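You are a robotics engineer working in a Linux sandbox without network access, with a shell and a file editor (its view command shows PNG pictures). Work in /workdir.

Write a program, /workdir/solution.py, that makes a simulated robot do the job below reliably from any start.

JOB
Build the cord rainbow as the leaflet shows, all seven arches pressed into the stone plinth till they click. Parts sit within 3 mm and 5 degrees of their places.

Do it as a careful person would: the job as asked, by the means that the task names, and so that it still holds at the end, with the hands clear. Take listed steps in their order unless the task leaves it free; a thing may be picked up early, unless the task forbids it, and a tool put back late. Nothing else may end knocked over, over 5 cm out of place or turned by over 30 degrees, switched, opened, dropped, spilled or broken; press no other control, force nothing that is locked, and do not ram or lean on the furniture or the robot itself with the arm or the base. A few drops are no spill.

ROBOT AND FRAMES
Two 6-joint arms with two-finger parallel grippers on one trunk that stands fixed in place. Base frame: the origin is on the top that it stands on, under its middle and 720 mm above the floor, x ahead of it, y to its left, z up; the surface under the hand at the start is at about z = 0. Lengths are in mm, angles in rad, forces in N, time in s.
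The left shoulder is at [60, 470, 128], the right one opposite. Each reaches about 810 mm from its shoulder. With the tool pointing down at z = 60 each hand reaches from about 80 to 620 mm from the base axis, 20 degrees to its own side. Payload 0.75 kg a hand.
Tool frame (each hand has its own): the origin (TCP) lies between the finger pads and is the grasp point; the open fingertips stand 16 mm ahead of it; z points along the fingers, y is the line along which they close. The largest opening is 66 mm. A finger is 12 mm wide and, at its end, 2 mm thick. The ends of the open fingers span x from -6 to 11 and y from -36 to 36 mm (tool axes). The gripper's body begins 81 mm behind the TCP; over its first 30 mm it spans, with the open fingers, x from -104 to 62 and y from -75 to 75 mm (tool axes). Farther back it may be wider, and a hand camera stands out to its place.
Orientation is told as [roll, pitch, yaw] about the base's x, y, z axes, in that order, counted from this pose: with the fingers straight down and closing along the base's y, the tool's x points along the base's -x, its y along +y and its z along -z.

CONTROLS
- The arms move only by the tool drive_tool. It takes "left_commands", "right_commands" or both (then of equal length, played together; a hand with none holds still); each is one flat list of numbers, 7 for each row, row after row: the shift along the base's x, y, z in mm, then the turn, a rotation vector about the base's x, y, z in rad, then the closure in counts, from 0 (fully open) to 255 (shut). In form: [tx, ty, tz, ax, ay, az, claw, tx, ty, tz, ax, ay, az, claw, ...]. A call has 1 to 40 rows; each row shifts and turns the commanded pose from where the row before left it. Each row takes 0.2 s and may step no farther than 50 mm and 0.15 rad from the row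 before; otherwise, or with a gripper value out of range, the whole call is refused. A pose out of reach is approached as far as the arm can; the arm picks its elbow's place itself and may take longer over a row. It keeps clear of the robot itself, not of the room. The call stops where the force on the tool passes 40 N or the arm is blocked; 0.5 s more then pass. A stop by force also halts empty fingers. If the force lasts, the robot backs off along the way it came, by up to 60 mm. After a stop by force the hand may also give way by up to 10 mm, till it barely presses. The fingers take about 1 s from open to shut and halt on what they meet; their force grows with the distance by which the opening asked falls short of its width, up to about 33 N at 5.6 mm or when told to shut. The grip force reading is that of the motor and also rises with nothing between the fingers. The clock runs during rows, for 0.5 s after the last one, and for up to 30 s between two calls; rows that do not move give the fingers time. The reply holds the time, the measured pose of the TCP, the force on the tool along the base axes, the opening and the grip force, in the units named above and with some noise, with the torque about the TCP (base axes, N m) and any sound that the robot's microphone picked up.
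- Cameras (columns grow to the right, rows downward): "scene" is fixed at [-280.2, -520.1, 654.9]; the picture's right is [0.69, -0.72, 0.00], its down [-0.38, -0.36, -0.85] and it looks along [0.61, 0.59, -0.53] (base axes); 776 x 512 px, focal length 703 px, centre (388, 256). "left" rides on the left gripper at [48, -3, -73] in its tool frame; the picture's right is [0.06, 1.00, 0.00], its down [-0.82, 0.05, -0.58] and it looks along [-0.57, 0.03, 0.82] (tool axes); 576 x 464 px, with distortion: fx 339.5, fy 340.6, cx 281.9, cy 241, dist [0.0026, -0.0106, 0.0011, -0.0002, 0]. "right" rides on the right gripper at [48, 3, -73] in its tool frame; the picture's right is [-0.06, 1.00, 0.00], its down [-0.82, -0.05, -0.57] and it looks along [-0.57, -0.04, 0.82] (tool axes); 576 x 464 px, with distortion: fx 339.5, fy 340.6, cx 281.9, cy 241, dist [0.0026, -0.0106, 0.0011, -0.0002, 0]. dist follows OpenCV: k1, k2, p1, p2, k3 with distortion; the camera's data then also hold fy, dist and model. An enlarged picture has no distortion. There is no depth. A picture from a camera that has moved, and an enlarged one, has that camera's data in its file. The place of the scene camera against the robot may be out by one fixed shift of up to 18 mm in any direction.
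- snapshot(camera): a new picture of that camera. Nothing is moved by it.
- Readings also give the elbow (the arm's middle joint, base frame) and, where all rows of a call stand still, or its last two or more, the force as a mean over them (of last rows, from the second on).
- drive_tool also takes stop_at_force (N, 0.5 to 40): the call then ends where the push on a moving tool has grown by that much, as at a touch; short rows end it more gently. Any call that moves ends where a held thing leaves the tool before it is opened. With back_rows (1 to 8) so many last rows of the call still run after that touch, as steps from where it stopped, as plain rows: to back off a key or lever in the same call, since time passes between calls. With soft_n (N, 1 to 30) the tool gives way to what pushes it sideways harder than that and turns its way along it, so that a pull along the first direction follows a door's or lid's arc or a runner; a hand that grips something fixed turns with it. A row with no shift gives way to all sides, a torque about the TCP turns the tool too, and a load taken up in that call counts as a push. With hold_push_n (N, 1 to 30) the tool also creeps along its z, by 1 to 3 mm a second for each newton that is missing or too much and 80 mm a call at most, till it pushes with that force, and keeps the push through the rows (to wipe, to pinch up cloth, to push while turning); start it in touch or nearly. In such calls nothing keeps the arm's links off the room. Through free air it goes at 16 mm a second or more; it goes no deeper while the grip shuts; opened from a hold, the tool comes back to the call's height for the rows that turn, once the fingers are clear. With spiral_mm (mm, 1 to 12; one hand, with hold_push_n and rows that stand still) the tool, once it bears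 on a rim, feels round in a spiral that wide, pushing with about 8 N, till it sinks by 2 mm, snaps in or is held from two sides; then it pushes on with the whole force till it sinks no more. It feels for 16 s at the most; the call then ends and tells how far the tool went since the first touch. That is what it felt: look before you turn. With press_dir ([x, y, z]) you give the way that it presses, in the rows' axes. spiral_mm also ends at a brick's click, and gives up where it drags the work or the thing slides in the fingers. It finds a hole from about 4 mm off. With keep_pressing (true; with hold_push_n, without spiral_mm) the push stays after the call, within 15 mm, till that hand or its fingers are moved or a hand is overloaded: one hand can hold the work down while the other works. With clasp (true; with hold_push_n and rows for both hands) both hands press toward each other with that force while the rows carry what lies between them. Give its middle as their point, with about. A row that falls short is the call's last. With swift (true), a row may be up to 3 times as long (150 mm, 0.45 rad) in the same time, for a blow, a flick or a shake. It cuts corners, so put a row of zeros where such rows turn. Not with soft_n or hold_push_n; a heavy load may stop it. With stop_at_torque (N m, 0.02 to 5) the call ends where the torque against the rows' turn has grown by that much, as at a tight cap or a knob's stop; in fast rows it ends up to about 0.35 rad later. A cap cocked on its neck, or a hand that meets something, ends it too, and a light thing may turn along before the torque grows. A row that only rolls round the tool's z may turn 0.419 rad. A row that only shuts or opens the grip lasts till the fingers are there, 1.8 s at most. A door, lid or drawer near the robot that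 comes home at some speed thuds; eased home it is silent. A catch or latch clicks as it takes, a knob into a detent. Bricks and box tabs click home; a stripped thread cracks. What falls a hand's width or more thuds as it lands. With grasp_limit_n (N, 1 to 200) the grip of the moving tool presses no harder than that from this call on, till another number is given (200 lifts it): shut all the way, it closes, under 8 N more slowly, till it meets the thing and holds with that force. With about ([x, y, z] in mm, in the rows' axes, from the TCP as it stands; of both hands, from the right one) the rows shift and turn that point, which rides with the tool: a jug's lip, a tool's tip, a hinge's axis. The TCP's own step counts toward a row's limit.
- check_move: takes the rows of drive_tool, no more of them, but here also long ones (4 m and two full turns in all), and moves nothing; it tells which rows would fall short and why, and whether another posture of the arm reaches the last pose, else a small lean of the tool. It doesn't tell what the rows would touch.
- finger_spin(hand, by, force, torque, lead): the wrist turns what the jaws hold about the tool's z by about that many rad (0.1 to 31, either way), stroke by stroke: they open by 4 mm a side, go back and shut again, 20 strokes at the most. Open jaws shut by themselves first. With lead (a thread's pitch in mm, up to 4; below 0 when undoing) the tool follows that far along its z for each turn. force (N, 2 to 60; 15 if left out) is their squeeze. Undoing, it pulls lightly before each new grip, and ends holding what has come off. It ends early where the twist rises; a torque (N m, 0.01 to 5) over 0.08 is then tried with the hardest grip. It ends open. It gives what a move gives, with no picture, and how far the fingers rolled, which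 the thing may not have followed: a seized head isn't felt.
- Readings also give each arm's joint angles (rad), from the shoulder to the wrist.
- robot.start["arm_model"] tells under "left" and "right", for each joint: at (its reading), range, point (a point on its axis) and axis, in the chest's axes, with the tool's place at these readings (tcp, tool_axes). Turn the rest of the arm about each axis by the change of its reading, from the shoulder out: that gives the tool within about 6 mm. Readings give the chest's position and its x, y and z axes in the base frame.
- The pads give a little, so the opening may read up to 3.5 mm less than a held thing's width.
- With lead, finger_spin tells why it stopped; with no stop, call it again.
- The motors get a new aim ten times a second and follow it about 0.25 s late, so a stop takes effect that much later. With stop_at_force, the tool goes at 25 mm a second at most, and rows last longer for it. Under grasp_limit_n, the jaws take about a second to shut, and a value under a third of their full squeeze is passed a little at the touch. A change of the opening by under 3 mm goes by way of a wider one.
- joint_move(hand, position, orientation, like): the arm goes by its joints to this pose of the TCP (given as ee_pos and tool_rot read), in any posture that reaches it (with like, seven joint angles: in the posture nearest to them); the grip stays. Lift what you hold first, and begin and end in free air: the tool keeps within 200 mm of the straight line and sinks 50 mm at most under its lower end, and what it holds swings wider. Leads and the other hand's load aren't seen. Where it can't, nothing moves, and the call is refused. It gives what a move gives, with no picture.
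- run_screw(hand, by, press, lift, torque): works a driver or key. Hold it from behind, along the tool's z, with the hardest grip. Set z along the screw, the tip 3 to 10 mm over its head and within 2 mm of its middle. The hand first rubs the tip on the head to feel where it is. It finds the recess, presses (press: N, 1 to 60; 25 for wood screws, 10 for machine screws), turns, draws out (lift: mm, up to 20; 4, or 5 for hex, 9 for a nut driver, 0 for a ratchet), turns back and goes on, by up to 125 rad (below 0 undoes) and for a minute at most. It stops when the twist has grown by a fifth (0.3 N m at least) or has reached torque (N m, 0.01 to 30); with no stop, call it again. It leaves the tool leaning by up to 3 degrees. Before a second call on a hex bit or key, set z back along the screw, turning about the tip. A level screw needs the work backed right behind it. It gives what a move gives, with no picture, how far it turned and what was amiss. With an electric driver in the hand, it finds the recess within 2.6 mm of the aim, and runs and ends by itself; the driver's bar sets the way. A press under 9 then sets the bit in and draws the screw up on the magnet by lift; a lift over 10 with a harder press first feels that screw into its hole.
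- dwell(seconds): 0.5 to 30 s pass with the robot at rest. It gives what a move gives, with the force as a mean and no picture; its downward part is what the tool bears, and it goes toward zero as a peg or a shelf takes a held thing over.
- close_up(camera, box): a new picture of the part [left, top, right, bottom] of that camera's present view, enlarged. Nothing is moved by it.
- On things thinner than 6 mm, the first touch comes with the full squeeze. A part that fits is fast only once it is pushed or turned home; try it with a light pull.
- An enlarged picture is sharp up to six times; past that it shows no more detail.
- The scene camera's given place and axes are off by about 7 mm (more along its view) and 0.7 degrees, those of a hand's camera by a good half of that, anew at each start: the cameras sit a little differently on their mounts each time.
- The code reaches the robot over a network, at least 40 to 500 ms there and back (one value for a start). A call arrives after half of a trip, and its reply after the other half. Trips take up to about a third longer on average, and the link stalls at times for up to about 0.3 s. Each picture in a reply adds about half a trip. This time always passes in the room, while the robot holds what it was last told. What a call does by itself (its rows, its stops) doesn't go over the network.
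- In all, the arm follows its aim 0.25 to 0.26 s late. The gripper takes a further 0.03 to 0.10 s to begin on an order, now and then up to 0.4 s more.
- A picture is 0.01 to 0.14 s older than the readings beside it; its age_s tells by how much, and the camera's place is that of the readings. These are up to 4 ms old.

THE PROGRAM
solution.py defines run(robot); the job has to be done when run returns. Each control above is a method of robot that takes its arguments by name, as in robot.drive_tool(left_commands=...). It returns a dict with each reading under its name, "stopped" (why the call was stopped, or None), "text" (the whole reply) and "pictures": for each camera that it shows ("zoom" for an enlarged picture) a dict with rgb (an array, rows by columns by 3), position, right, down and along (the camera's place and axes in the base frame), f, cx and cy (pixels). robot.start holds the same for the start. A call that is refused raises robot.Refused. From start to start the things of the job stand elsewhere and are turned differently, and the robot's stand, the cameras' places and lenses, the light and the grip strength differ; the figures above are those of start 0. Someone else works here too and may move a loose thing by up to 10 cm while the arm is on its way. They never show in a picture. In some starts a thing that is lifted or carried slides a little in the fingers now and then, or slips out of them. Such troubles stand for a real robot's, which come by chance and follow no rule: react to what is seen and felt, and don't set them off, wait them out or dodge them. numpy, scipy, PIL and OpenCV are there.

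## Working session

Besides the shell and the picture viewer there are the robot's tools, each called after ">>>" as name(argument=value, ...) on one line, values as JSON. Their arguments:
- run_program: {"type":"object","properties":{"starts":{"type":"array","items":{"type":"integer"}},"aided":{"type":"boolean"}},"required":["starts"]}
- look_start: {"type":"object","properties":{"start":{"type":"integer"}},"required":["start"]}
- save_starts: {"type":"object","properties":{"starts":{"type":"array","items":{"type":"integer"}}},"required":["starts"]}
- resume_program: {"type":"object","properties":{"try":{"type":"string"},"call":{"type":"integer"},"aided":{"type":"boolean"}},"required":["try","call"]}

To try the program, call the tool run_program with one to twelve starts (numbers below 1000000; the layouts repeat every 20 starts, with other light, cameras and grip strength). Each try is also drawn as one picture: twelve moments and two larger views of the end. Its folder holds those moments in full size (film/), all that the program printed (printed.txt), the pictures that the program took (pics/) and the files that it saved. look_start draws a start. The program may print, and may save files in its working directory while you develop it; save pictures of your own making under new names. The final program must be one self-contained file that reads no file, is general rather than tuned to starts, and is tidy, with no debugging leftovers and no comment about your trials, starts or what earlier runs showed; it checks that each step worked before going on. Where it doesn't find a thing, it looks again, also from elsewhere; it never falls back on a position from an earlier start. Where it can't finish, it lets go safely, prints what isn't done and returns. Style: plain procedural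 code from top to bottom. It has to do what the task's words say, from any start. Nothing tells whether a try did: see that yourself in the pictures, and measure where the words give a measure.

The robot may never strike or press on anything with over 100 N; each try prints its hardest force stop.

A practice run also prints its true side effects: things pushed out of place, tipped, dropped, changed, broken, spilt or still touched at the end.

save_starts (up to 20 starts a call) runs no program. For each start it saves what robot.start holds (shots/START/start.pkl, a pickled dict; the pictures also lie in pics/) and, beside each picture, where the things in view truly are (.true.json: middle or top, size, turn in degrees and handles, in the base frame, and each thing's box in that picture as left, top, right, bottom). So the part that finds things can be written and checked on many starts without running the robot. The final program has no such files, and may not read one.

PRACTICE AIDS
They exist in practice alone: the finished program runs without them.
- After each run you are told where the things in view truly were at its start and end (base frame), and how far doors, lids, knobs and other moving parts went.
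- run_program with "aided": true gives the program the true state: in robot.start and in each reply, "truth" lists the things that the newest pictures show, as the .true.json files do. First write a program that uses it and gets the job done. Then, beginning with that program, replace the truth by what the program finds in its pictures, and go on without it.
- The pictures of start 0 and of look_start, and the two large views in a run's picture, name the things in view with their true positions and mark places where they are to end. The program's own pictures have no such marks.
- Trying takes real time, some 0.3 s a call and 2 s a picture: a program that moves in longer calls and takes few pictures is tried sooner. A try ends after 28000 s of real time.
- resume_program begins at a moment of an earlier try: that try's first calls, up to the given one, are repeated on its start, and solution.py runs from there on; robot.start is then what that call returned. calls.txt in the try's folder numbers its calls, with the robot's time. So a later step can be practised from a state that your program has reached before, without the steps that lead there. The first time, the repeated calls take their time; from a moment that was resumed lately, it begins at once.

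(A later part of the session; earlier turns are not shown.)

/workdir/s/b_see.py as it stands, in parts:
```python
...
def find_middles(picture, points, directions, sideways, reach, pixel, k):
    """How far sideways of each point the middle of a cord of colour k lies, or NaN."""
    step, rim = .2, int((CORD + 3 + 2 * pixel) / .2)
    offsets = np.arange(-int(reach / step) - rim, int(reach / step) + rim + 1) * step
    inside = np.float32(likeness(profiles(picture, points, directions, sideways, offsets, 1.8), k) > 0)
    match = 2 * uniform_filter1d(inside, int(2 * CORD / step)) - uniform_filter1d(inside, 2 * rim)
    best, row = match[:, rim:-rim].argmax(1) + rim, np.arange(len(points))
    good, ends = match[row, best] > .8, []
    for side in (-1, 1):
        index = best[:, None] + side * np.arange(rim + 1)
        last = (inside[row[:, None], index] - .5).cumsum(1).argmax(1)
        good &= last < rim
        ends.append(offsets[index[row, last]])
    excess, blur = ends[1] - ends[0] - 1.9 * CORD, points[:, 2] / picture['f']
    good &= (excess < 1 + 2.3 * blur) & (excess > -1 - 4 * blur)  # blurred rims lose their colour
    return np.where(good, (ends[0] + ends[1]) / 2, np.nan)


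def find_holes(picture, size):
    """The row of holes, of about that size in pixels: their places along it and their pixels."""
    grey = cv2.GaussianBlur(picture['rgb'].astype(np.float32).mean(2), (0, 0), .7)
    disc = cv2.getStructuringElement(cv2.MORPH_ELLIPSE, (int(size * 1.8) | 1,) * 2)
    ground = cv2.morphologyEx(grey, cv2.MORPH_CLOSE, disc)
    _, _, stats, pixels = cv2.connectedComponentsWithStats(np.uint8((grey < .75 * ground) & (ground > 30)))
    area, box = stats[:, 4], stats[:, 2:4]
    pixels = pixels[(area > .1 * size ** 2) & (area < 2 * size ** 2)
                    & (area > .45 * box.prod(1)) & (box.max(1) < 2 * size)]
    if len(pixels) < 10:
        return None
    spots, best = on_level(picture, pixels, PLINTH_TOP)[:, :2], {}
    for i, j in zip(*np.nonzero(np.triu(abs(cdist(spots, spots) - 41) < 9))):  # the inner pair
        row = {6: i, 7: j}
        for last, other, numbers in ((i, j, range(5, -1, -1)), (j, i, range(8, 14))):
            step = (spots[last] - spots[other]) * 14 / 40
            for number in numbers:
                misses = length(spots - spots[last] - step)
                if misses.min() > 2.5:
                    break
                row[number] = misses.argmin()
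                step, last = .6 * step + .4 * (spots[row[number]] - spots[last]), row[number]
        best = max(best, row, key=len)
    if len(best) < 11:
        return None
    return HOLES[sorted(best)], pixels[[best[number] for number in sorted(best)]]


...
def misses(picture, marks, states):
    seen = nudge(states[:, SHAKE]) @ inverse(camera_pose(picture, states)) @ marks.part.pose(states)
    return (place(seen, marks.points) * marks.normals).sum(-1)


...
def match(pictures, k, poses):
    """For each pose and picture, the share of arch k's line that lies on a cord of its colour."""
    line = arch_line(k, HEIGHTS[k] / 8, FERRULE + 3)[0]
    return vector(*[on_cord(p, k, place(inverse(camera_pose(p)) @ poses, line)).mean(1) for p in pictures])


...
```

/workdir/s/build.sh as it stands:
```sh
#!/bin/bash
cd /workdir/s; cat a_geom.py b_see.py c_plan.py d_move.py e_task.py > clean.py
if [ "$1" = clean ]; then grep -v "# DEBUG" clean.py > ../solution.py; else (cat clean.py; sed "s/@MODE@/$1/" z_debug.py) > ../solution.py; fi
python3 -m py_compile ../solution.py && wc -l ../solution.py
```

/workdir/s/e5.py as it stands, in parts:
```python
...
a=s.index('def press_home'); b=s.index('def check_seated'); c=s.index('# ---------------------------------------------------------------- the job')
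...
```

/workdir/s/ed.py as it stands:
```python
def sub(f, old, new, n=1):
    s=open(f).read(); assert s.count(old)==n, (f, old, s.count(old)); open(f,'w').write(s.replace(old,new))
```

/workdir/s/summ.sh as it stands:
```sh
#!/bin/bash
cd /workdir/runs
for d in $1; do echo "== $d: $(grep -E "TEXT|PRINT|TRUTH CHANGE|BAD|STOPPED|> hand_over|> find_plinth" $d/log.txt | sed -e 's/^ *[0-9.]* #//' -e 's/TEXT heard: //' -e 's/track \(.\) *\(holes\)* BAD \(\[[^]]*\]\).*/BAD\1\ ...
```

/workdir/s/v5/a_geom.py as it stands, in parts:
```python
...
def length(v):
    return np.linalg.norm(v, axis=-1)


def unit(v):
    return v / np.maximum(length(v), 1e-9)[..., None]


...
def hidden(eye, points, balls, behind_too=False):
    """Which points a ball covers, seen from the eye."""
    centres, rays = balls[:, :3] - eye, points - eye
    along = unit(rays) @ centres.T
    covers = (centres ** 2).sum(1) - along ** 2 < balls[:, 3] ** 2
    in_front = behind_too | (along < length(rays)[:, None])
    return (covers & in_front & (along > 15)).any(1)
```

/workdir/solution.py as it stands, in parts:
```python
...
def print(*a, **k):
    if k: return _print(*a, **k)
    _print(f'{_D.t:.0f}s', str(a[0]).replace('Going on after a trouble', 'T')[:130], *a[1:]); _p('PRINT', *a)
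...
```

```bash
cd /workdir/runs; ../s/summ.sh '029*' 230 | sed 's/3 > find_plinth;//'; grep -n -B14 -A8 "TEXT" 029_start129/log.txt | tail -62 | grep -v "track\| go \|check_held" | cut -c1-190
```

```text
== 029_start121: 62 snap;99 snap;136 snap;163 BADl['plinth', 2, 'arch'];163 BADl['arch'];181 snap;216 snap;249 snap;279 snap;
== 029_start125: 60 snap;94 snap;127 snap;162 snap;196 snap;235 snap;267 snap;
== 029_start129: 18 BADr['plinth'];18 > find_plinth;70 snap;117 snap;147 snap;183 snap;214 snap;251 snap;284 snap;
== 029_start130: 64 snap;103 snap;134 snap;165 snap;204 snap;241 snap;281 snap;
== 029_start132: 68 snap;100 snap;137 snap;167 snap;201 snap;233 snap;276 snap;
== 029_start133: 18 BADr['plinth'];18 > find_plinth;43 TC purple cord [317. 305. 43. -10. 2.];71 snap;119 snap;148 snap;179 snap;209 snap;237 snap;274 snap;
== 029_start134: 66 snap;98 snap;136 snap;169 snap;203 snap;238 snap;273 snap;
== 029_start135: 51 TC purple cord [268. 263. 43. -14. 0.];75 snap;109 snap;176 snap;214 snap;254 snap;289 snap;305 TC arch rack168.0 [ 275. 285. 11. -103. 0.];326 snap;
== 029_start136: 57 snap;71 TC blue cord [367. -45. 50. 23. 2.];91 snap, pop;103 snap;135 snap;166 snap, pop;181 snap;182 pop;203 TEXT stopped in row 5 (left hand): the held thing left the tool; the commanded pose is now the measur
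== 029_start137: 87 snap;118 snap;151 snap;181 snap;213 snap;242 snap;277 snap;
== 029_start138: 22 BADr['plinth'];22 > find_plinth;61 snap;94 snap;131 snap;162 snap;191 snap;223 snap;255 snap;
== 029_start139: 60 snap;92 snap;123 snap;156 snap;185 snap;223 snap;254 snap;
355- 456.2 #211 straight l 3.2 err [-0.7 -0.5 -0.2] 0.2deg pins [-0.8  0.6  4.7 -0.8  0.5  4.7] F [0.3, 0.9, 3.5] w 11.1
356- 457.6 #212 straight l 2.8 err [ 0.2 -0.1  0.6] 0.2deg pins [0.1 0.2 2.6 0.1 0.2 2.6] F [8.0, -15.8, 3.0] w 11.1
357- 459.3 #213 straight l 5.6 err [0.  0.3 0.1] 0.1deg pins [ 0.1  0.1 -2.9  0.1  0.1 -3. ] F [7.9, -17.1, 3.3] w 11.1
358- 459.3 #213 < lower_pins True
359- 459.3 #213 > press left 5
360: 461.5 #214 TEXT heard: snap
361- 461.5 #214 straight l 15.1 err [-0.   0.7  2.7] 0.5deg pins [  0.1  -0.6 -15.1   0.1  -0.5 -15.5] F [-1.1, 1.1, 9.0] w 11.1
362- 461.5 #214 > let_go left
363- 464.4 #215 open l 38.0 -> 38.0 0.0 shifted [ 0.3  0.1 -0.1]
364- 464.4 #215 > back_off left
365- 466.4 #216 straight l 35.0 err [-0.4 -0.6  1. ] 0.3deg  F [-1.4, 2.1, -8.0] w 38.0
366- 466.4 #216 > height_over_seat right 4
368- 466.4 #217 < height_over_seat 0.35155694510169155
--
411- 516.5 #242 > lower_pins left 5
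412- 518.5 #243 straight l 3.2 err [-0.4 -0.2  0.8] 0.1deg pins [-0.5  0.3  7.  -0.5  0.5  7. ] F [5.4, -14.5, 2.3] w 11.1
413- 519.8 #244 straight l 3.0 err [-0.1  0.1 -0.5] 0.5deg pins [-1.1  0.1  4.2 -1.1  0.7  2.9] F [4.1, -15.9, 2.7] w 11.1
414- 521.2 #245 straight l 1.5 err [ 0.7  0.6 -0.3] 0.1deg pins [ 0.8  0.1  1.7  0.8 -0.3  1.7] F [-0.2, 1.0, 3.6] w 11.1
415- 522.6 #246 straight l 0.9 err [ 0.4  0.5 -0.6] 0.4deg pins [ 0.5  1.   1.1  0.5 -0.1  1.1] F [-2.7, 4.9, -0.4] w 11.1
416- 524.0 #247 straight l 0.6 err [-0.7 -0.6  0.1] 0.3deg pins [-1.   0.2  1.2 -1.  -0.6  1.2] F [-2.0, 4.2, 0.8] w 11.1
417- 525.4 #248 straight l 0.9 err [-0.2  0.1  0.4] 0.2deg pins [-0.2  0.6  1.6 -0.2  0.1  1.6] F [-4.9, 14.0, -5.4] w 11.1
418- 527.1 #249 straight l 4.6 err [ 0.3 -0.3  0.9] 0.1deg pins [ 0.1 -0.7 -2.1  0.1 -0.5 -2. ] F [0.6, -1.8, 5.4] w 11.1
419- 528.5 #250 straight l 3.0 err [ 0.2 -0.3  0.2] 0.1deg pins [ 0.  -0.5 -4.8  0.  -0.2 -4.7] F [-0.2, -2.3, 5.5] w 11.1
420- 528.5 #250 < lower_pins True
421- 528.5 #250 > press left 6
422: 530.5 #251 TEXT heard: snap
423- 530.5 #251 straight l 13.2 err [ 0.2 -0.5  3.4] 0.3deg pins [  0.3  -1.3 -14.9   0.3  -0.7 -14.3] F [-0.2, -5.7, 15.0] w 11.1
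424- 530.5 #251 > let_go left
425- 533.7 #252 open l 38.0 -> 37.7 0.1 shifted [-0.2  0.2 -0.3]
426- 533.7 #252 > back_off left
427- 535.7 #253 straight l 35.0 err [ 0.5  0.1 -1.4] 0.2deg  F [1.6, 0.1, -8.7] w 37.7
428- 535.7 #253 > height_over_seat right 5
430- 535.7 #254 < height_over_seat 1.3131220492737725
--
466- 584.3 #275 straight l 4.1 err [ 0.8 -0.5 -1.6] 0.5deg pins [ 0.5  0.6 60.1  0.5  0.5 60.8] F [8.8, -17.0, 8.1] w 11.1
467- 586.6 #276 straight l 52.4 err [0.2 1.1 0.8] 0.3deg pins [1.2 0.3 8.4 1.2 0.1 9.1] F [8.4, -14.8, 4.7] w 11.1
471- 586.6 #277 > lower_pins left 6
472- 588.5 #278 straight l 3.1 err [-0.7 -0.1 -0.5] 0.2deg pins [-0.6 -0.   5.3 -0.6 -0.   5.3] F [-0.5, -2.3, 5.5] w 11.1
473- 589.9 #279 straight l 3.1 err [-0.3  0.  -0.4] 0.3deg pins [-1.1  0.3  2.4 -1.1  0.6  1.4] F [-0.2, 0.0, 4.1] w 11.1
474- 591.2 #280 straight l 0.3 err [-0.4  0.3 -1.5] 0.2deg pins [-0.5  0.9  0.6 -0.5  0.6  0.2] F [0.0, -0.3, 4.0] w 11.1
475- 592.9 #281 straight l 0.5 err [ 0.   0.  -1.1] 0.5deg pins [-0.   1.5 -0.6 -0.   1.2 -0.6] F [-5.1, 10.4, -3.9] w 11.1
476- 594.2 #282 straight l 0.0 err [-0.1 -0.3  0.4] 0.3deg pins [ 0.2 -0.4 -0.6  0.2 -0.7  0.1] F [8.9, -16.1, 3.7] w 11.1
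477- 595.6 #283 straight l 2.8 err [-0.7 -0.1 -0.2] 0.1deg pins [-0.9  0.7 -3.  -0.9  0.4 -3.4] F [1.4, -3.7, 5.7] w 11.1
478- 595.6 #283 < lower_pins True
479- 595.6 #283 > press left 7
480: 597.6 #284 TEXT heard: snap
481- 597.6 #284 straight l 14.8 err [-0.1  0.4  2.6] 0.3deg pins [  0.2  -0.5 -15.5   0.2  -0.6 -15.4] F [3.6, -6.7, 15.5] w 11.1
482- 597.6 #284 > let_go left
483- 600.4 #285 open l 38.0 -> 37.9 0.0 shifted [ 0.1  0.2 -0.2]
484- 600.4 #285 > back_off left
485- 602.4 #286 straight l 35.0 err [0.4 0.9 0.9] 0.2deg  F [-0.8, 1.0, -7.6] w 37.9
486- 602.4 #286 > height_over_seat right 6
488- 602.4 #287 < height_over_seat -0.03828354135481504
```

```bash
cd /workdir/runs; grep -B8 -A22 "STOPPED" 029_start136/log.txt | cut -c1-200; for d in 029*; do echo -n "$(grep -c 'lower_pins False' $d/log.txt) "; done
```

```text
 388.8 #197 straight l 11.5 err [ 0.7 -0.4  8.3] 1.1deg  F [-0.4, -2.2, 18.4] w 11.6
 391.1 #198 open l 38.0 -> 37.2 0.0 shifted [-0.1  0.4 -0.2]
 392.3 #199 straight l 10.5 err [-0.8  0.3  0.2] 0.3deg  F [0.2, -1.5, 5.5] w 37.2
 394.3 #200 open l 10.0 -> 11.4 8.7 shifted [ 0.5 -0.1  1.8]
 394.3 #200 > press left 4
 395.5 #201 straight l 2.0 err [-1.2  0.4  1.4] 0.3deg  F [-8.6, 6.1, 5.4] w 11.4
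 396.7 #202 straight l 5.8 err [-1.2  0.3  4.5] 0.2deg  F [-3.7, 0.7, 15.8] w 11.5
 398.7 #203 TEXT stopped in row 5 (left hand): the held thing left the tool; the commanded pose is now the measured one
 398.7 #203 STOPPED stopped in row 5 (left hand): the held thing left the tool; the commanded pose is now the measured one {'left': ([344.8, 216.2, 81.8], [-0.4, 0.3, -1.8]), 'right': ([248.8, -435.6,
 398.7 #203 > anchor left
 399.5 #204 > anchor right
 400.3 #205 PRINT Going on after a trouble: stopped in row 5 (left hand): the held thing left the tool; the commanded pose is now the measured one.
 401.5 #206 open l 22.0 -> 21.5 0.1 shifted [-0.   0.1  0.3]
 401.5 #206 > back_off left
 404.4 #207 straight l 75.0 err [-0.5  0.  -0.5] 0.1deg  F [0.8, 0.4, -8.3] w 21.5
 404.4 #207 > press_home
 405.8 #208 open l 38.0 -> 37.4 0.0 shifted [-0.2  0.1 -1.5]
 407.0 #209 go l [342.8 217.6 174.3] err [-0.7 -0.3 -0.2] 0.1deg w 37.4
 408.8 #210 straight l 39.8 err [-0.6 -0.7  0. ] 0.1deg  F [1.6, -1.0, 5.8] w 37.4
 410.8 #211 TEXT heard: snap
 410.8 #211 open l 10.0 -> 11.5 8.5 shifted [0.5 0.6 2. ]
 410.8 #211 > press left 4
 412.0 #212 straight l 1.3 err [-0.8  0.1  1. ] 0.1deg  F [-5.8, 4.2, 4.5] w 11.5
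 414.6 #213 open l 38.0 -> 37.3 0.1 shifted [-0.1  0.3 -0.3]
 416.6 #214 straight l 41.7 err [-0.2 -0.2 -0.4] 0.2deg  F [0.0, -1.3, -7.4] w 37.3
 416.6 #214 > back_off left
 418.4 #215 straight l 35.0 err [-0.2  0.6 -0.6] 0.2deg  F [0.6, 0.1, -8.3] w 37.3
 418.4 #215 > pick 4
 418.4 #215 > plan_grasp 4
 418.4 #215 < plan_grasp 1.5 left at [3.  0.7 8.5] z [  0.   -7.8 -99.7]
 420.4 #216 open l 66 -> 65.2 0.0 shifted [-0.1  0.4 -1.4]
0 0 1 0 0 2 0 0 0 1 0 0 
```

```bash
cd /workdir/runs; awk '{n=substr($2,2)+0} (n>=89 && n<=104) || (n>=164 && n<=197)' 029_start136/log.txt | grep -v "track\| go \|check_held\|back_off" | cut -c8-175
```

```text
#89 straight l 4.1 err [-0.4 -0.3 -0.3] 0.2deg pins [-0.4 -0.5 -3.2 -0.4 -0.3 -3.3] F [3.0, -1.9, 4.4] w 11.0
#89 < lower_pins True
#89 > press left 2
#90 straight l 14.8 err [-0.3 -0.5  3.1] 0.1deg pins [ -0.2  -0.7 -14.8  -0.2  -0.5 -14.9] F [2.1, -4.7, 9.6] w 11.0
#91 TEXT heard: snap, pop
#91 straight l 7.2 err [-0.1 -0.2  6.8] 0.1deg pins [  0.1  -0.  -15.2   0.1   0.1 -15.1] F [4.9, -4.5, 20.2] w 11.0
#92 straight l 11.8 err [-0.1 -0.1 11.7] 0.5deg pins [  0.7  -0.  -15.6   0.7   0.  -15. ] F [5.3, -5.1, 26.8] w 11.0
#93 > let_go left
#94 open l 38.0 -> 37.8 0.1 shifted [-0.   0.3 -0.3]
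#95 straight l 35.0 err [-1.6  0.9 -0.4] 0.4deg  F [0.3, 0.8, -8.0] w 37.8
#95 > height_over_seat right 1
#96 < height_over_seat 0.4379483208212207
#96 > press_home
#99 straight l 38.8 err [0.  0.9 0.1] 0.4deg  F [-0.1, 0.3, 5.3] w 37.8
#100 open l 10.0 -> 11.6 9.0 shifted [-0.8 -0.6  0.4]
#100 > press left 2
#101 straight l 2.7 err [ 0.2 -0.3  2.7] 0.3deg  F [0.7, -0.7, 11.5] w 11.6
#102 straight l 6.7 err [ 0.4 -0.3  6.1] 0.4deg  F [1.6, -1.2, 18.6] w 11.7
#103 TEXT heard: snap
#103 straight l 11.2 err [ 1.5 -1.1  7.4] 1.1deg  F [1.0, -2.0, 18.2] w 11.5
#104 open l 38.0 -> 37.8 0.1 shifted [ 0.  -0.1 -0.2]
#164 straight l 0.4 err [ 0.8  0.5 -0.9] 0.2deg pins [0.5 0.6 1.2 0.5 0.4 1.1] F [3.6, -2.2, 5.3] w 11.0
#165 straight l 4.2 err [ 0.3 -0.1 -0.1] 0.3deg pins [-0.  -0.2 -2.8 -0.  -0.4 -3.3] F [1.4, -1.1, 5.6] w 11.0
#165 < lower_pins True
#165 > press left 4
#166 TEXT heard: snap, pop
#166 straight l 14.9 err [-0.2 -0.3  2.8] 0.1deg pins [ -0.1  -0.2 -15.1  -0.1  -0.2 -15.2] F [3.5, -3.8, 18.1] w 11.0
#167 straight l 6.8 err [-0.3 -0.3  6.8] 0.4deg pins [  0.7  -0.1 -15.6   0.7  -0.3 -14.8] F [4.8, -5.5, 23.7] w 11.0
#168 > let_go left
#169 open l 38.0 -> 37.9 0.1 shifted [ 0.   0.2 -0.3]
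#170 straight l 35.0 err [ 1.6  0.9 -1. ] 0.4deg  F [-10.7, 9.6, -4.5] w 37.9
#170 > height_over_seat right 3
#171 < height_over_seat 0.40954830848201595
#171 > press_home
#174 straight l 1.6 err [ 0.9  1.1 -1. ] 0.1deg  F [11.0, -9.7, 3.0] w 37.9
#175 straight l 1.7 err [1.  1.2 0.2] 0.1deg  F [1.6, 0.7, -8.0] w 37.9
#176 straight l 1.5 err [0.7 0.1 0.6] 0.1deg  F [8.6, -7.4, -0.6] w 37.9
#177 straight l 40.6 err [ 0.1 -0.3 -0.2] 0.1deg  F [2.0, -1.7, 5.2] w 37.9
#178 open l 10.0 -> 11.5 8.9 shifted [0.1 0.1 0.6]
#178 > press left 4
#179 straight l 2.3 err [-0.  -0.2  2.2] 0.2deg  F [-1.8, 0.4, 10.0] w 11.5
#180 straight l 6.2 err [ 0.6 -0.4  4.5] 0.3deg  F [1.4, -4.0, 18.5] w 12.2
#181 TEXT heard: snap
#181 straight l 9.6 err [ 1.1 -0.9  7. ] 0.8deg  F [2.3, -2.3, 19.8] w 11.1
#182 TEXT heard: pop
#182 open l 38.0 -> 38.0 0.0 shifted [-0.2  0.3 -0.4]
#183 straight l 9.5 err [ 0.4  0.  -0.4] 0.1deg  F [-1.4, 0.3, 2.9] w 38.0
#184 open l 10.0 -> 11.4 8.5 shifted [ 0.4 -0.2  1.1]
#184 > press left 4
#185 straight l 1.6 err [-0.2 -0.   1.6] 0.3deg  F [9.4, -6.7, 1.5] w 11.4
#186 straight l 5.6 err [-0.  -0.1  5.1] 0.5deg  F [0.3, -0.9, 18.7] w 11.5
#187 straight l 10.1 err [ 0.5 -0.5  7.8] 0.8deg  F [-2.2, 2.0, 15.6] w 11.3
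#188 open l 38.0 -> 37.9 0.1 shifted [-0.1  0.4 -0.3]
#189 straight l 10.1 err [-0.5 -1.3  0.5] 0.4deg  F [2.2, -1.2, 6.0] w 37.9
#190 straight l 1.5 err [-0.  -0.2 -1.2] 0.2deg  F [-3.3, 2.5, 1.2] w 37.9
#191 straight l 1.2 err [-0.6 -0.5 -1.3] 0.3deg  F [10.7, -9.2, -0.4] w 37.9
#192 straight l 1.5 err [0.9 1.  0.3] 0.3deg  F [2.0, -2.1, -7.0] w 37.9
#193 straight l 1.4 err [1.1 0.3 1.1] 0.5deg  F [10.3, -9.4, 1.2] w 37.9
#194 open l 10.0 -> 11.5 9.7 shifted [ 1.1 -0.8  1. ]
#194 > press left 4
#195 straight l 3.1 err [-0.2  0.1  3. ] 0.4deg  F [-1.7, -0.4, 11.1] w 11.5
#196 straight l 7.0 err [-0.2 -0.   6.5] 0.5deg  F [-0.4, -1.6, 18.1] w 11.6
#197 straight l 11.5 err [ 0.7 -0.4  8.3] 1.1deg  F [-0.4, -2.2, 18.4] w 11.6
```

```bash
cd /workdir/s; ./build.sh clean; cd ..; python - <<'EOF'
import ast,re,collections
src=open('solution.py').read(); t=ast.parse(src)
loads=collections.Counter(n.id for n in ast.walk(t) if isinstance(n,ast.Name) and isinstance(n.ctx,ast.Load))
top=[]
for n in t.body:
    if isinstance(n,(ast.FunctionDef,ast.ClassDef)): top.append(n.name)
    elif isinstance(n,ast.Assign): top+=[x.id for g in n.targets for x in ast.walk(g) if isinstance(x,ast.Name)]
    elif isinstance(n,(ast.Import,ast.ImportFrom)): top+=[a.asname or a.name for a in n.names]
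print('unused top:',[x for x in top if not loads[x]]); print('dups:',[k for k,v in collections.Counter(top).items() if v>1])
import builtins
for f in ast.walk(t):
    if isinstance(f,ast.FunctionDef):
        st={n.id for n in ast.walk(f) if isinstance(n,ast.Name) and isinstance(n.ctx,ast.Store)}|{a.arg for n in ast.walk(f) if isinstance(n,ast.arguments) for a in n.args+[x for x in (n.vararg,n.kwarg) if x]}|{n.name for n in ast.walk(f) if isinstance(n,(ast.FunctionDef,ast.ExceptHandler)) and n.name}
        ld={n.id for n in ast.walk(f) if isinstance(n,ast.Name) and isinstance(n.ctx,ast.Load)}
        u=st-ld-{'_',f.name}; und=ld-st-set(top)-set(dir(builtins))
        if u: print(f.name,'unused',u)
        if und and f in t.body: print(f.name,'undefined',und)
        sh=(st-{f.name})&set(top)
        if sh: print(f.name,'shadows',sh)
print([ (i+1,len(l)) for i,l in enumerate(src.splitlines()) if len(l)>110], re.findall('(?i).*(?:debug|truth|open\(|pickle).*',src))
print(sorted(set(re.findall(r'\bw\.(\w+)',src))))
EOF
```

```text
1636 ../solution.py
unused top: ['run']
dups: []
hidden shadows {'rays'}
find_middles shadows {'match'}
find_holes shadows {'misses'}
[] []
['aim', 'arch', 'balance', 'claw', 'clicks', 'cov', 'force', 'holder', 'k', 'lens', 'loose', 'lost', 'mount', 'play', 'plinth', 'posture', 'q', 'random', 'robot', 'seated', 'shoulder', 'slots', 'tried', 'width', 'x']
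<stdin>:20: SyntaxWarning: invalid escape sequence '\('
```

```bash
cd /workdir/s; cat > e13.py <<'EOF'
from ed import sub
sub('a_geom.py','''    centres, rays = balls[:, :3] - eye, points - eye
    along = unit(rays) @ centres.T
''','''    centres, sights = balls[:, :3] - eye, points - eye
    along = unit(sights) @ centres.T
''')
sub('a_geom.py','''(along < length(rays)[:, None])''','''(along < length(sights)[:, None])''')
sub('b_see.py','''    match = 2 * uniform_filter1d''','''    score = 2 * uniform_filter1d''')
sub('b_see.py','''    best, row = match[:, rim:-rim]''','''    best, row = score[:, rim:-rim]''')
sub('b_see.py','''    good, ends = match[row, best]''','''    good, ends = score[row, best]''')
sub('b_see.py','''                misses = length(spots - spots[last] - step)
                if misses.min() > 2.5:
                    break
                row[number] = misses.argmin()
''','''                off = length(spots - spots[last] - step)
                if off.min() > 2.5:
                    break
                row[number] = off.argmin()
''')
EOF
python e13.py; ./build.sh clean; mkdir -p v6; cp [a-e]_*.py v6/; cp ../solution.py v6/; md5sum ../solution.py; sed -n '/^def find_route/,/^def plan_view/p' ../solution.py
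```

```text
1636 ../solution.py
1e96af987b1842596ad8b3fbf88ad257  ../solution.py
def find_route(hand, goal, growth):
    """Postures that lead to the goal clear of everything, by two other postures at most. Where an
    end lacks the usual room, the room has to grow by this much for each mm away from it."""
    start, others = true_joints(hand), obstacles(hand)
    floor = RACK_TOP if w.holder == hand else CANOPY
    at_ends = clearance(hand, np.array([start, goal]), others, floor) - 2
    known = {}

    def free(i, j):
        if (i, j) not in known:
            q = np.linspace(nodes[i], nodes[j], int(travel(nodes[i], nodes[j]) / 15) + 2)
            from_start, from_goal = (at + growth * travel(q, end)[:, None] * (1, 2, 0)
                                     for at, end in zip(at_ends, (start, goal)))
            need = np.minimum(np.minimum(from_start, from_goal), MARGIN)
            known[i, j] = all((clearance(hand, q[part], others, floor) >= need[part]).all()
                              for part in (np.s_[len(q) // 2 % 4::4], np.s_[:]))
        return known[i, j]

    nodes = np.array([start, goal])
    if free(0, 1):
        return [goal]
    for spread in (50, 110):
        share = np.clip(w.random.uniform(-.4, 1.4, (400, 1)), 0, 1)
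        detours = w.random.normal(size=(400, 6)) - (0, 1, 0, 0, 0, 0)  # mostly upward
        vias = start + share * (goal - start) + spread * detours / LEVERS
        vias = vias[room_in_joints(vias) > 0]
        wanted = MARGIN, MARGIN, min(MARGIN, at_ends[:, 2].min())
        vias = vias[(clearance(hand, vias, others, floor) >= wanted).all(1)]
        nodes, known = np.vstack([start, goal, vias[:120]]), {}
        far = travel(nodes[:, None], nodes)
        cost = far[0][:, None] + far + far[1] + 40 * (far > 0)
        checked = 0
        for i, j in zip(*np.unravel_index(np.argsort(cost, axis=None), cost.shape)):
            if min(i, j) > 1 and free(0, i) and free(j, 1):
                checked += 1
                if i == j or free(i, j):
                    return [nodes[i], goal] if i == j else [nodes[i], nodes[j], goal]
                if checked > 150:
                    break
    return None


def plan_route(hand, goal):
    for growth in (.15, .05, .01):
        route = find_route(hand, goal, growth)
        if route:
            return route
    raise Trouble(f'no free way for the {hand} hand')


def plan_view(hand, points, distances, slopes, unlike=(), arch=None, extra=None, roll=.5):
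```

>>> run_program(starts=[140,141,142,143,144,145,146,147,148,149])

```text
start 140: the program ran to its end; ended at 520 s after 247 calls; force stops 0; side effects: none; picture: runs/030_start140/film.png
truly, at the start (base frame, mm): stone plinth middle [223.0, -3.0, 17.0], turned -168.0 degrees; purple cord arch middle [242.0, 185.0, 43.0], turned 20.0 degrees; blue cord arch middle [327.0, -243.0, 50.0], turned 39.0 degrees; teal cord arch middle [257.0, 143.0, 57.0], turned 20.0 degrees; green cord arch middle [300.0, -209.0, 64.0], turned 39.0 degrees; yellow cord arch middle [212.0, 267.0, 71.0], turned 20.0 degrees; orange cord arch middle [272.0, -175.0, 78.0], turned 39.0 degrees; red cord arch middle [227.0, 226.0, 85.0], turned 20.0 degrees; small fringe tier middle [360.0, -450.0, 18.0], turned -159.0 degrees; spacer bead middle [270.0, -515.0, 8.0], turned 90.0 degrees; spacer bead middle [210.0, -480.0, 8.0], turned 90.0 degrees; arch rack middle [300.0, -209.0, 11.0], turned -51.0 degrees; large fringe tier middle [390.0, -580.0, 22.0], turned 127.0 degrees; spacer bead middle [205.0, -560.0, 8.0], turned 90.0 degrees; tree leaflet middle [579.0, -490.0, 133.0], turned -90.0 degrees; spacer bead middle [270.0, -600.0, 8.0], turned 90.0 degrees
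truly, at the end (base frame, mm): stone plinth middle [223.0, -3.0, 17.0], turned -168.0 degrees; purple cord arch middle [223.0, -3.0, 55.0], turned -168.0 degrees; blue cord arch middle [223.0, -3.0, 62.0], turned 12.0 degrees; teal cord arch middle [223.0, -3.0, 69.0], turned 12.0 degrees; green cord arch middle [223.0, -3.0, 76.0], turned 12.0 degrees; yellow cord arch middle [223.0, -3.0, 83.0], turned 12.0 degrees; orange cord arch middle [223.0, -3.0, 90.0], turned 12.0 degrees; red cord arch middle [223.0, -3.0, 97.0], turned 12.0 degrees; spacer bead middle [210.0, -480.0, 8.0], turned 90.0 degrees; spacer bead middle [270.0, -515.0, 8.0], turned 90.0 degrees; small fringe tier middle [360.0, -450.0, 18.0], turned -159.0 degrees; spacer bead middle [205.0, -560.0, 8.0], turned 90.0 degrees; spacer bead middle [270.0, -600.0, 8.0], turned 90.0 degrees; large fringe tier middle [390.0, -580.0, 22.0], turned 127.0 degrees; arch rack middle [235.0, 205.0, 11.0], turned -70.0 degrees; arch rack middle [300.0, -209.0, 11.0], turned -51.0 degrees

start 141: the program ran to its end; ended at 516 s after 271 calls; force stops 0; side effects: none; picture: runs/030_start141/film.png
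truly, at the start (base frame, mm): stone plinth middle [225.0, 35.0, 17.0], turned 9.0 degrees; purple cord arch middle [269.0, 312.0, 43.0], turned 23.0 degrees; blue cord arch middle [317.0, -254.0, 50.0], turned 16.0 degrees; teal cord arch middle [286.0, 271.0, 57.0], turned 23.0 degrees; green cord arch middle [305.0, -212.0, 64.0], turned 16.0 degrees; yellow cord arch middle [234.0, 393.0, 71.0], turned 23.0 degrees; orange cord arch middle [292.0, -169.0, 78.0], turned 16.0 degrees; red cord arch middle [251.0, 352.0, 85.0], turned 23.0 degrees; small fringe tier middle [360.0, -450.0, 18.0], turned -159.0 degrees; arch rack middle [305.0, -212.0, 11.0], turned -74.0 degrees; rainbow leaflet middle [557.0, 44.0, 133.0], turned -89.0 degrees; tree leaflet middle [579.0, -490.0, 133.0], turned -90.0 degrees; spacer bead middle [270.0, -515.0, 8.0], turned 90.0 degrees; spacer bead middle [210.0, -480.0, 8.0], turned 90.0 degrees; large fringe tier middle [390.0, -580.0, 22.0], turned 127.0 degrees; spacer bead middle [205.0, -560.0, 8.0], turned 90.0 degrees
truly, at the end (base frame, mm): stone plinth middle [226.0, 35.0, 17.0], turned 9.0 degrees; purple cord arch middle [226.0, 35.0, 55.0], turned -171.0 degrees; blue cord arch middle [226.0, 35.0, 62.0], turned 9.0 degrees; teal cord arch middle [226.0, 35.0, 69.0], turned 9.0 degrees; green cord arch middle [226.0, 35.0, 76.0], turned 9.0 degrees; yellow cord arch middle [226.0, 35.0, 83.0], turned 9.0 degrees; orange cord arch middle [226.0, 35.0, 90.0], turned 9.0 degrees; red cord arch middle [226.0, 35.0, 97.0], turned 9.0 degrees; spacer bead middle [210.0, -480.0, 8.0], turned 90.0 degrees; spacer bead middle [270.0, -515.0, 8.0], turned 90.0 degrees; small fringe tier middle [360.0, -450.0, 18.0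], turned -159.0 degrees; arch rack middle [260.0, 332.0, 11.0], turned -67.0 degrees; spacer bead middle [205.0, -560.0, 8.0], turned 90.0 degrees; spacer bead middle [270.0, -600.0, 8.0], turned 90.0 degrees; large fringe tier middle [390.0, -580.0, 22.0], turned 127.0 degrees; arch rack middle [305.0, -212.0, 11.0], turned -74.0 degrees

start 142: the program ran to its end; ended at 524 s after 257 calls; force stops 0; side effects: none; picture: runs/030_start142/film.png
truly, at the start (base frame, mm): stone plinth middle [226.0, 30.0, 17.0], turned -36.0 degrees; purple cord arch middle [268.0, 270.0, 43.0], turned 23.0 degrees; blue cord arch middle [305.0, -325.0, 50.0], turned -29.0 degrees; teal cord arch middle [285.0, 229.0, 57.0], turned 23.0 degrees; green cord arch middle [326.0, -286.0, 64.0], turned -29.0 degrees; yellow cord arch middle [233.0, 350.0, 71.0], turned 23.0 degrees; orange cord arch middle [347.0, -248.0, 78.0], turned -29.0 degrees; red cord arch middle [250.0, 310.0, 85.0], turned 23.0 degrees; arch rack middle [259.0, 290.0, 11.0], turned -67.0 degrees; arch rack middle [326.0, -286.0, 11.0], turned -119.0 degrees; spacer bead middle [260.0, -530.0, 8.0], turned 90.0 degrees; small fringe tier middle [410.0, -500.0, 18.0], turned -159.0 degrees; spacer bead middle [320.0, -565.0, 8.0], turned 90.0 degrees; spacer bead middle [255.0, -610.0, 8.0], turned 90.0 degrees
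truly, at the end (base frame, mm): stone plinth middle [226.0, 30.0, 17.0], turned -36.0 degrees; purple cord arch middle [226.0, 30.0, 55.0], turned 144.0 degrees; blue cord arch middle [226.0, 30.0, 62.0], turned 144.0 degrees; teal cord arch middle [226.0, 30.0, 69.0], turned -36.0 degrees; green cord arch middle [226.0, 30.0, 76.0], turned -36.0 degrees; yellow cord arch middle [226.0, 30.0, 83.0], turned -37.0 degrees; orange cord arch middle [226.0, 30.0, 90.0], turned 143.0 degrees; red cord arch middle [226.0, 30.0, 97.0], turned -36.0 degrees; spacer bead middle [260.0, -530.0, 8.0], turned 90.0 degrees; arch rack middle [259.0, 290.0, 11.0], turned -67.0 degrees; spacer bead middle [320.0, -565.0, 8.0], turned 90.0 degrees; arch rack middle [326.0, -287.0, 11.0], turned -119.0 degrees; small fringe tier middle [410.0, -500.0, 18.0], turned -159.0 degrees; spacer bead middle [255.0, -610.0, 8.0], turned 90.0 degrees; spacer bead middle [320.0, -650.0, 8.0], turned 90.0 degrees; large fringe tier middle [440.0, -630.0, 22.0], turned 127.0 degrees

start 143: the program ran to its end; ended at 536 s after 278 calls; force stops 0; side effects: none; picture: runs/030_start143/film.png
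truly, at the start (base frame, mm): stone plinth middle [233.0, 10.0, 17.0], turned 105.0 degrees; purple cord arch middle [286.0, 262.0, 43.0], turned -23.0 degrees; blue cord arch middle [235.0, -280.0, 50.0], turned 14.0 degrees; teal cord arch middle [268.0, 222.0, 57.0], turned -23.0 degrees; green cord arch middle [224.0, -238.0, 64.0], turned 14.0 degrees; yellow cord arch middle [320.0, 343.0, 71.0], turned -23.0 degrees; orange cord arch middle [213.0, -195.0, 78.0], turned 14.0 degrees; red cord arch middle [303.0, 302.0, 85.0], turned -23.0 degrees; arch rack middle [294.0, 282.0, 11.0], turned -113.0 degrees; small fringe tier middle [360.0, -500.0, 18.0], turned -159.0 degrees; tree leaflet middle [579.0, -540.0, 133.0], turned -90.0 degrees; large fringe tier middle [390.0, -630.0, 22.0], turned 127.0 degrees; arch rack middle [224.0, -238.0, 11.0], turned -76.0 degrees; tree stand middle [275.0, -800.0, 23.0], turned -90.0 degrees
truly, at the end (base frame, mm): stone plinth middle [233.0, 11.0, 17.0], turned 105.0 degrees; purple cord arch middle [233.0, 11.0, 55.0], turned -76.0 degrees; blue cord arch middle [233.0, 11.0, 62.0], turned 104.0 degrees; teal cord arch middle [233.0, 11.0, 69.0], turned -76.0 degrees; green cord arch middle [233.0, 11.0, 76.0], turned 105.0 degrees; yellow cord arch middle [233.0, 11.0, 83.0], turned -75.0 degrees; orange cord arch middle [233.0, 11.0, 90.0], turned 105.0 degrees; red cord arch middle [233.0, 11.0, 97.0], turned -75.0 degrees; spacer bead middle [210.0, -530.0, 8.0], turned 90.0 degrees; small fringe tier middle [360.0, -500.0, 18.0], turned -159.0 degrees; spacer bead middle [270.0, -565.0, 8.0], turned 90.0 degrees; arch rack middle [294.0, 282.0, 11.0], turned -113.0 degrees; arch rack middle [224.0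, -238.0, 11.0], turned -76.0 degrees; spacer bead middle [205.0, -610.0, 8.0], turned 90.0 degrees; spacer bead middle [270.0, -650.0, 8.0], turned 90.0 degrees; large fringe tier middle [390.0, -630.0, 22.0], turned 127.0 degrees

start 144: the program ran to its end; ended at 533 s after 264 calls; force stops 0; side effects: none; picture: runs/030_start144/film.png
truly, at the start (base frame, mm): stone plinth middle [324.0, 58.0, 17.0], turned -169.0 degrees; purple cord arch middle [341.0, 227.0, 43.0], turned 5.0 degrees; blue cord arch middle [310.0, -165.0, 50.0], turned 3.0 degrees; teal cord arch middle [345.0, 183.0, 57.0], turned 5.0 degrees; green cord arch middle [308.0, -121.0, 64.0], turned 3.0 degrees; yellow cord arch middle [334.0, 315.0, 71.0], turned 5.0 degrees; orange cord arch middle [306.0, -77.0, 78.0], turned 3.0 degrees; red cord arch middle [338.0, 271.0, 85.0], turned 5.0 degrees; arch rack middle [339.0, 249.0, 11.0], turned -85.0 degrees; arch rack middle [308.0, -121.0, 11.0], turned -87.0 degrees; rainbow leaflet middle [585.0, 57.0, 133.0], turned -91.0 degrees; small fringe tier middle [410.0, -450.0, 18.0], turned -159.0 degrees; spacer bead middle [260.0, -480.0, 8.0], turned 90.0 degrees; spacer bead middle [320.0, -515.0, 8.0], turned 90.0 degrees
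truly, at the end (base frame, mm): stone plinth middle [324.0, 58.0, 17.0], turned -169.0 degrees; purple cord arch middle [324.0, 58.0, 55.0], turned -169.0 degrees; blue cord arch middle [324.0, 58.0, 62.0], turned 11.0 degrees; teal cord arch middle [324.0, 58.0, 69.0], turned 11.0 degrees; green cord arch middle [324.0, 58.0, 76.0], turned 11.0 degrees; yellow cord arch middle [324.0, 58.0, 83.0], turned 11.0 degrees; orange cord arch middle [324.0, 58.0, 90.0], turned 11.0 degrees; red cord arch middle [324.0, 58.0, 97.0], turned 11.0 degrees; spacer bead middle [260.0, -480.0, 8.0], turned 90.0 degrees; spacer bead middle [320.0, -515.0, 8.0], turned 90.0 degrees; spacer bead middle [255.0, -560.0, 8.0], turned 90.0 degrees; small fringe tier middle [410.0, -450.0, 18.0], turned -159.0 degrees; spacer bead middle [320.0, -600.0, 8.0], turned 90.0 degrees; arch rack middle [339.0, 249.0, 11.0], turned -85.0 degrees; large fringe tier middle [440.0, -580.0, 22.0], turned 127.0 degrees; tree stand middle [325.0, -750.0, 23.0], turned -90.0 degrees

start 145: the program ran to its end; ended at 541 s after 295 calls; force stops 0; side effects: none; picture: runs/030_start145/film.png
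truly, at the start (base frame, mm): stone plinth middle [199.0, -7.0, 17.0], turned -57.0 degrees; purple cord arch middle [162.0, 223.0, 43.0], turned 5.0 degrees; blue cord arch middle [224.0, -302.0, 50.0], turned -25.0 degrees; teal cord arch middle [166.0, 179.0, 57.0], turned 5.0 degrees; green cord arch middle [243.0, -262.0, 64.0], turned -25.0 degrees; yellow cord arch middle [155.0, 311.0, 71.0], turned 5.0 degrees; orange cord arch middle [261.0, -222.0, 78.0], turned -25.0 degrees; red cord arch middle [158.0, 267.0, 85.0], turned 5.0 degrees; small fringe tier middle [310.0, -500.0, 18.0], turned -159.0 degrees; tree leaflet middle [529.0, -540.0, 133.0], turned -90.0 degrees; spacer bead middle [220.0, -565.0, 8.0], turned 90.0 degrees; arch rack middle [160.0, 245.0, 11.0], turned -85.0 degrees; large fringe tier middle [340.0, -630.0, 22.0], turned 127.0 degrees; spacer bead middle [160.0, -530.0, 8.0], turned 90.0 degrees; arch rack middle [243.0, -262.0, 11.0], turned -115.0 degrees; spacer bead middle [220.0, -650.0, 8.0], turned 90.0 degrees
truly, at the end (base frame, mm): stone plinth middle [199.0, -7.0, 17.0], turned -57.0 degrees; purple cord arch middle [199.0, -7.0, 55.0], turned -57.0 degrees; blue cord arch middle [199.0, -7.0, 62.0], turned 123.0 degrees; teal cord arch middle [199.0, -7.0, 69.0], turned -57.0 degrees; green cord arch middle [199.0, -7.0, 76.0], turned 123.0 degrees; yellow cord arch middle [199.0, -7.0, 83.0], turned -57.0 degrees; orange cord arch middle [199.0, -7.0, 90.0], turned 123.0 degrees; red cord arch middle [199.0, -7.0, 97.0], turned -57.0 degrees; small fringe tier middle [310.0, -500.0, 18.0], turned -159.0 degrees; spacer bead middle [160.0, -530.0, 8.0], turned 90.0 degrees; spacer bead middle [220.0, -565.0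, 8.0], turned 90.0 degrees; arch rack middle [243.0, -262.0, 11.0], turned -115.0 degrees; tree leaflet middle [529.0, -540.0, 133.0], turned -90.0 degrees; large fringe tier middle [340.0, -630.0, 22.0], turned 127.0 degrees; arch rack middle [160.0, 245.0, 11.0], turned -85.0 degrees; spacer bead middle [220.0, -650.0, 8.0], turned 90.0 degrees

start 146: the program ran to its end; ended at 577 s after 304 calls; force stops 0; side effects: none; picture: runs/030_start146/film.png
truly, at the start (base frame, mm): stone plinth middle [190.0, 89.0, 17.0], turned 167.0 degrees; purple cord arch middle [325.0, 334.0, 43.0], turned 30.0 degrees; blue cord arch middle [359.0, -186.0, 50.0], turned 4.0 degrees; teal cord arch middle [347.0, 296.0, 57.0], turned 30.0 degrees; green cord arch middle [356.0, -142.0, 64.0], turned 4.0 degrees; yellow cord arch middle [282.0, 411.0, 71.0], turned 30.0 degrees; orange cord arch middle [353.0, -98.0, 78.0], turned 4.0 degrees; red cord arch middle [304.0, 373.0, 85.0], turned 30.0 degrees; arch rack middle [356.0, -142.0, 11.0], turned -86.0 degrees; small fringe tier middle [360.0, -400.0, 18.0], turned -159.0 degrees; rainbow leaflet middle [584.0, 100.0, 133.0], turned -90.0 degrees; arch rack middle [314.0, 353.0, 11.0], turned -60.0 degrees; tree leaflet middle [579.0, -440.0, 133.0], turned -90.0 degrees; large fringe tier middle [390.0, -530.0, 22.0], turned 127.0 degrees
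truly, at the end (base frame, mm): stone plinth middle [190.0, 89.0, 17.0], turned 167.0 degrees; purple cord arch middle [190.0, 89.0, 55.0], turned -13.0 degrees; blue cord arch middle [190.0, 89.0, 62.0], turned -14.0 degrees; teal cord arch middle [190.0, 89.0, 69.0], turned -13.0 degrees; green cord arch middle [190.0, 89.0, 76.0], turned -13.0 degrees; yellow cord arch middle [190.0, 89.0, 83.0], turned -13.0 degrees; orange cord arch middle [190.0, 89.0, 90.0], turned -13.0 degrees; red cord arch middle [190.0, 89.0, 97.0], turned -13.0 degrees; spacer bead middle [210.0, -430.0, 8.0], turned 90.0 degrees; spacer bead middle [270.0, -465.0, 8.0], turned 90.0 degrees; spacer bead middle [205.0, -510.0, 8.0], turned 90.0 degrees; arch rack middle [314.0, 353.0, 11.0], turned -60.0 degrees; small fringe tier middle [360.0, -400.0, 18.0], turned -159.0 degrees; spacer bead middle [270.0, -550.0, 8.0], turned 90.0 degrees; large fringe tier middle [390.0, -530.0, 22.0], turned 127.0 degrees; tree stand middle [275.0, -700.0, 23.0], turned -90.0 degrees

start 147: the program ran to its end; ended at 522 s after 264 calls; force stops 0; side effects: none; picture: runs/030_start147/film.png
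truly, at the start (base frame, mm): stone plinth middle [218.0, 67.0, 17.0], turned 148.0 degrees; purple cord arch middle [241.0, 261.0, 43.0], turned 1.0 degrees; blue cord arch middle [336.0, -218.0, 50.0], turned 8.0 degrees; teal cord arch middle [242.0, 217.0, 57.0], turned 1.0 degrees; green cord arch middle [330.0, -174.0, 64.0], turned 8.0 degrees; yellow cord arch middle [240.0, 349.0, 71.0], turned 1.0 degrees; orange cord arch middle [324.0, -131.0, 78.0], turned 8.0 degrees; red cord arch middle [241.0, 305.0, 85.0], turned 1.0 degrees; arch rack middle [330.0, -174.0, 11.0], turned -82.0 degrees; rainbow leaflet middle [571.0, 79.0, 133.0], turned -88.0 degrees; arch rack middle [241.0, 283.0, 11.0], turned -89.0 degrees; small fringe tier middle [360.0, -450.0, 18.0], turned -159.0 degrees; spacer bead middle [210.0, -480.0, 8.0], turned 90.0 degrees; spacer bead middle [270.0, -515.0, 8.0], turned 90.0 degrees
truly, at the end (base frame, mm): stone plinth middle [218.0, 67.0, 17.0], turned 148.0 degrees; purple cord arch middle [218.0, 67.0, 55.0], turned -32.0 degrees; blue cord arch middle [218.0, 67.0, 62.0], turned -32.0 degrees; teal cord arch middle [218.0, 67.0, 69.0], turned -32.0 degrees; green cord arch middle [218.0, 67.0, 76.0], turned -32.0 degrees; yellow cord arch middle [218.0, 67.0, 83.0], turned -32.0 degrees; orange cord arch middle [218.0, 67.0, 90.0], turned -32.0 degrees; red cord arch middle [218.0, 67.0, 97.0], turned -32.0 degrees; spacer bead middle [210.0, -480.0, 8.0], turned 90.0 degrees; small fringe tier middle [360.0, -450.0, 18.0], turned -159.0 degrees; spacer bead middle [270.0, -515.0, 8.0], turned 90.0 degrees; spacer bead middle [205.0, -560.0, 8.0], turned 90.0 degrees; arch rack middle [241.0, 283.0, 11.0], turned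 -89.0 degrees; spacer bead middle [270.0, -600.0, 8.0], turned 90.0 degrees; large fringe tier middle [390.0, -580.0, 22.0], turned 127.0 degrees; tree leaflet middle [579.0, -490.0, 133.0], turned -90.0 degrees

start 148: the program ran to its end; ended at 611 s after 293 calls; force stops 0; side effects: none; picture: runs/030_start148/film.png
truly, at the start (base frame, mm): stone plinth middle [264.0, 157.0, 17.0], turned -150.0 degrees; purple cord arch middle [340.0, 400.0, 43.0], turned 13.0 degrees; blue cord arch middle [366.0, -112.0, 50.0], turned 29.0 degrees; teal cord arch middle [349.0, 357.0, 57.0], turned 13.0 degrees; green cord arch middle [345.0, -73.0, 64.0], turned 29.0 degrees; yellow cord arch middle [321.0, 486.0, 71.0], turned 13.0 degrees; orange cord arch middle [323.0, -35.0, 78.0], turned 29.0 degrees; red cord arch middle [330.0, 443.0, 85.0], turned 13.0 degrees; arch rack middle [345.0, -73.0, 11.0], turned -61.0 degrees; spacer bead middle [260.0, -380.0, 8.0], turned 90.0 degrees; small fringe tier middle [410.0, -350.0, 18.0], turned -159.0 degrees; rainbow leaflet middle [629.0, 110.0, 133.0], turned -90.0 degrees; arch rack middle [335.0, 421.0, 11.0], turned -77.0 degrees
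truly, at the end (base frame, mm): stone plinth middle [264.0, 157.0, 17.0], turned -150.0 degrees; purple cord arch middle [264.0, 157.0, 55.0], turned -150.0 degrees; blue cord arch middle [264.0, 157.0, 62.0], turned 30.0 degrees; teal cord arch middle [264.0, 157.0, 69.0], turned 30.0 degrees; green cord arch middle [264.0, 157.0, 76.0], turned 30.0 degrees; yellow cord arch middle [264.0, 157.0, 83.0], turned 30.0 degrees; orange cord arch middle [264.0, 157.0, 90.0], turned 30.0 degrees; red cord arch middle [264.0, 157.0, 97.0], turned 30.0 degrees; spacer bead middle [255.0, -460.0, 8.0], turned 90.0 degrees; spacer bead middle [260.0, -380.0, 8.0], turned 90.0 degrees; arch rack middle [335.0, 421.0, 11.0], turned -77.0 degrees; spacer bead middle [320.0, -415.0, 8.0], turned 90.0 degrees; spacer bead middle [320.0, -500.0, 8.0], turned 90.0 degrees; small fringe tier middle [410.0, -350.0, 18.0], turned -159.0 degrees; large fringe tier middle [440.0, -480.0, 22.0], turned 127.0 degrees; tree stand middle [325.0, -650.0, 23.0], turned -90.0 degrees

start 149: the program ran to its end; ended at 611 s after 298 calls; force stops 0; side effects: none; picture: runs/030_start149/film.png
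truly, at the start (base frame, mm): stone plinth middle [269.0, 106.0, 17.0], turned -142.0 degrees; purple cord arch middle [371.0, 354.0, 43.0], turned 17.0 degrees; blue cord arch middle [290.0, -146.0, 50.0], turned 0.0 degrees; teal cord arch middle [384.0, 312.0, 57.0], turned 17.0 degrees; green cord arch middle [290.0, -102.0, 64.0], turned 0.0 degrees; yellow cord arch middle [344.0, 438.0, 71.0], turned 17.0 degrees; orange cord arch middle [290.0, -58.0, 78.0], turned 0.0 degrees; red cord arch middle [358.0, 396.0, 85.0], turned 17.0 degrees; arch rack middle [290.0, -102.0, 11.0], turned -90.0 degrees; arch rack middle [364.0, 375.0, 11.0], turned -73.0 degrees; rainbow leaflet middle [625.0, 96.0, 133.0], turned -92.0 degrees; small fringe tier middle [410.0, -400.0, 18.0], turned -159.0 degrees; spacer bead middle [260.0, -430.0, 8.0], turned 90.0 degrees; spacer bead middle [320.0, -465.0, 8.0], turned 90.0 degrees; spacer bead middle [255.0, -510.0, 8.0], turned 90.0 degrees; tree leaflet middle [629.0, -440.0, 133.0], turned -90.0 degrees
truly, at the end (base frame, mm): stone plinth middle [269.0, 106.0, 17.0], turned -142.0 degrees; purple cord arch middle [269.0, 106.0, 55.0], turned -143.0 degrees; blue cord arch middle [269.0, 106.0, 62.0], turned 38.0 degrees; teal cord arch middle [269.0, 106.0, 69.0], turned -142.0 degrees; green cord arch middle [269.0, 106.0, 76.0], turned 38.0 degrees; yellow cord arch middle [269.0, 106.0, 83.0], turned -142.0 degrees; orange cord arch middle [269.0, 106.0, 90.0], turned 38.0 degrees; red cord arch middle [269.0, 106.0, 97.0], turned -142.0 degrees; spacer bead middle [260.0, -430.0, 8.0], turned 90.0 degrees; spacer bead middle [320.0, -465.0, 8.0], turned 90.0 degrees; spacer bead middle [255.0, -510.0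, 8.0], turned 90.0 degrees; arch rack middle [364.0, 375.0, 11.0], turned -73.0 degrees; spacer bead middle [320.0, -550.0, 8.0], turned 90.0 degrees; small fringe tier middle [410.0, -400.0, 18.0], turned -159.0 degrees; large fringe tier middle [440.0, -530.0, 22.0], turned 127.0 degrees; tree stand middle [325.0, -700.0, 23.0], turned -90.0 degrees
Going on after a trouble: the purple arch was missed.
```

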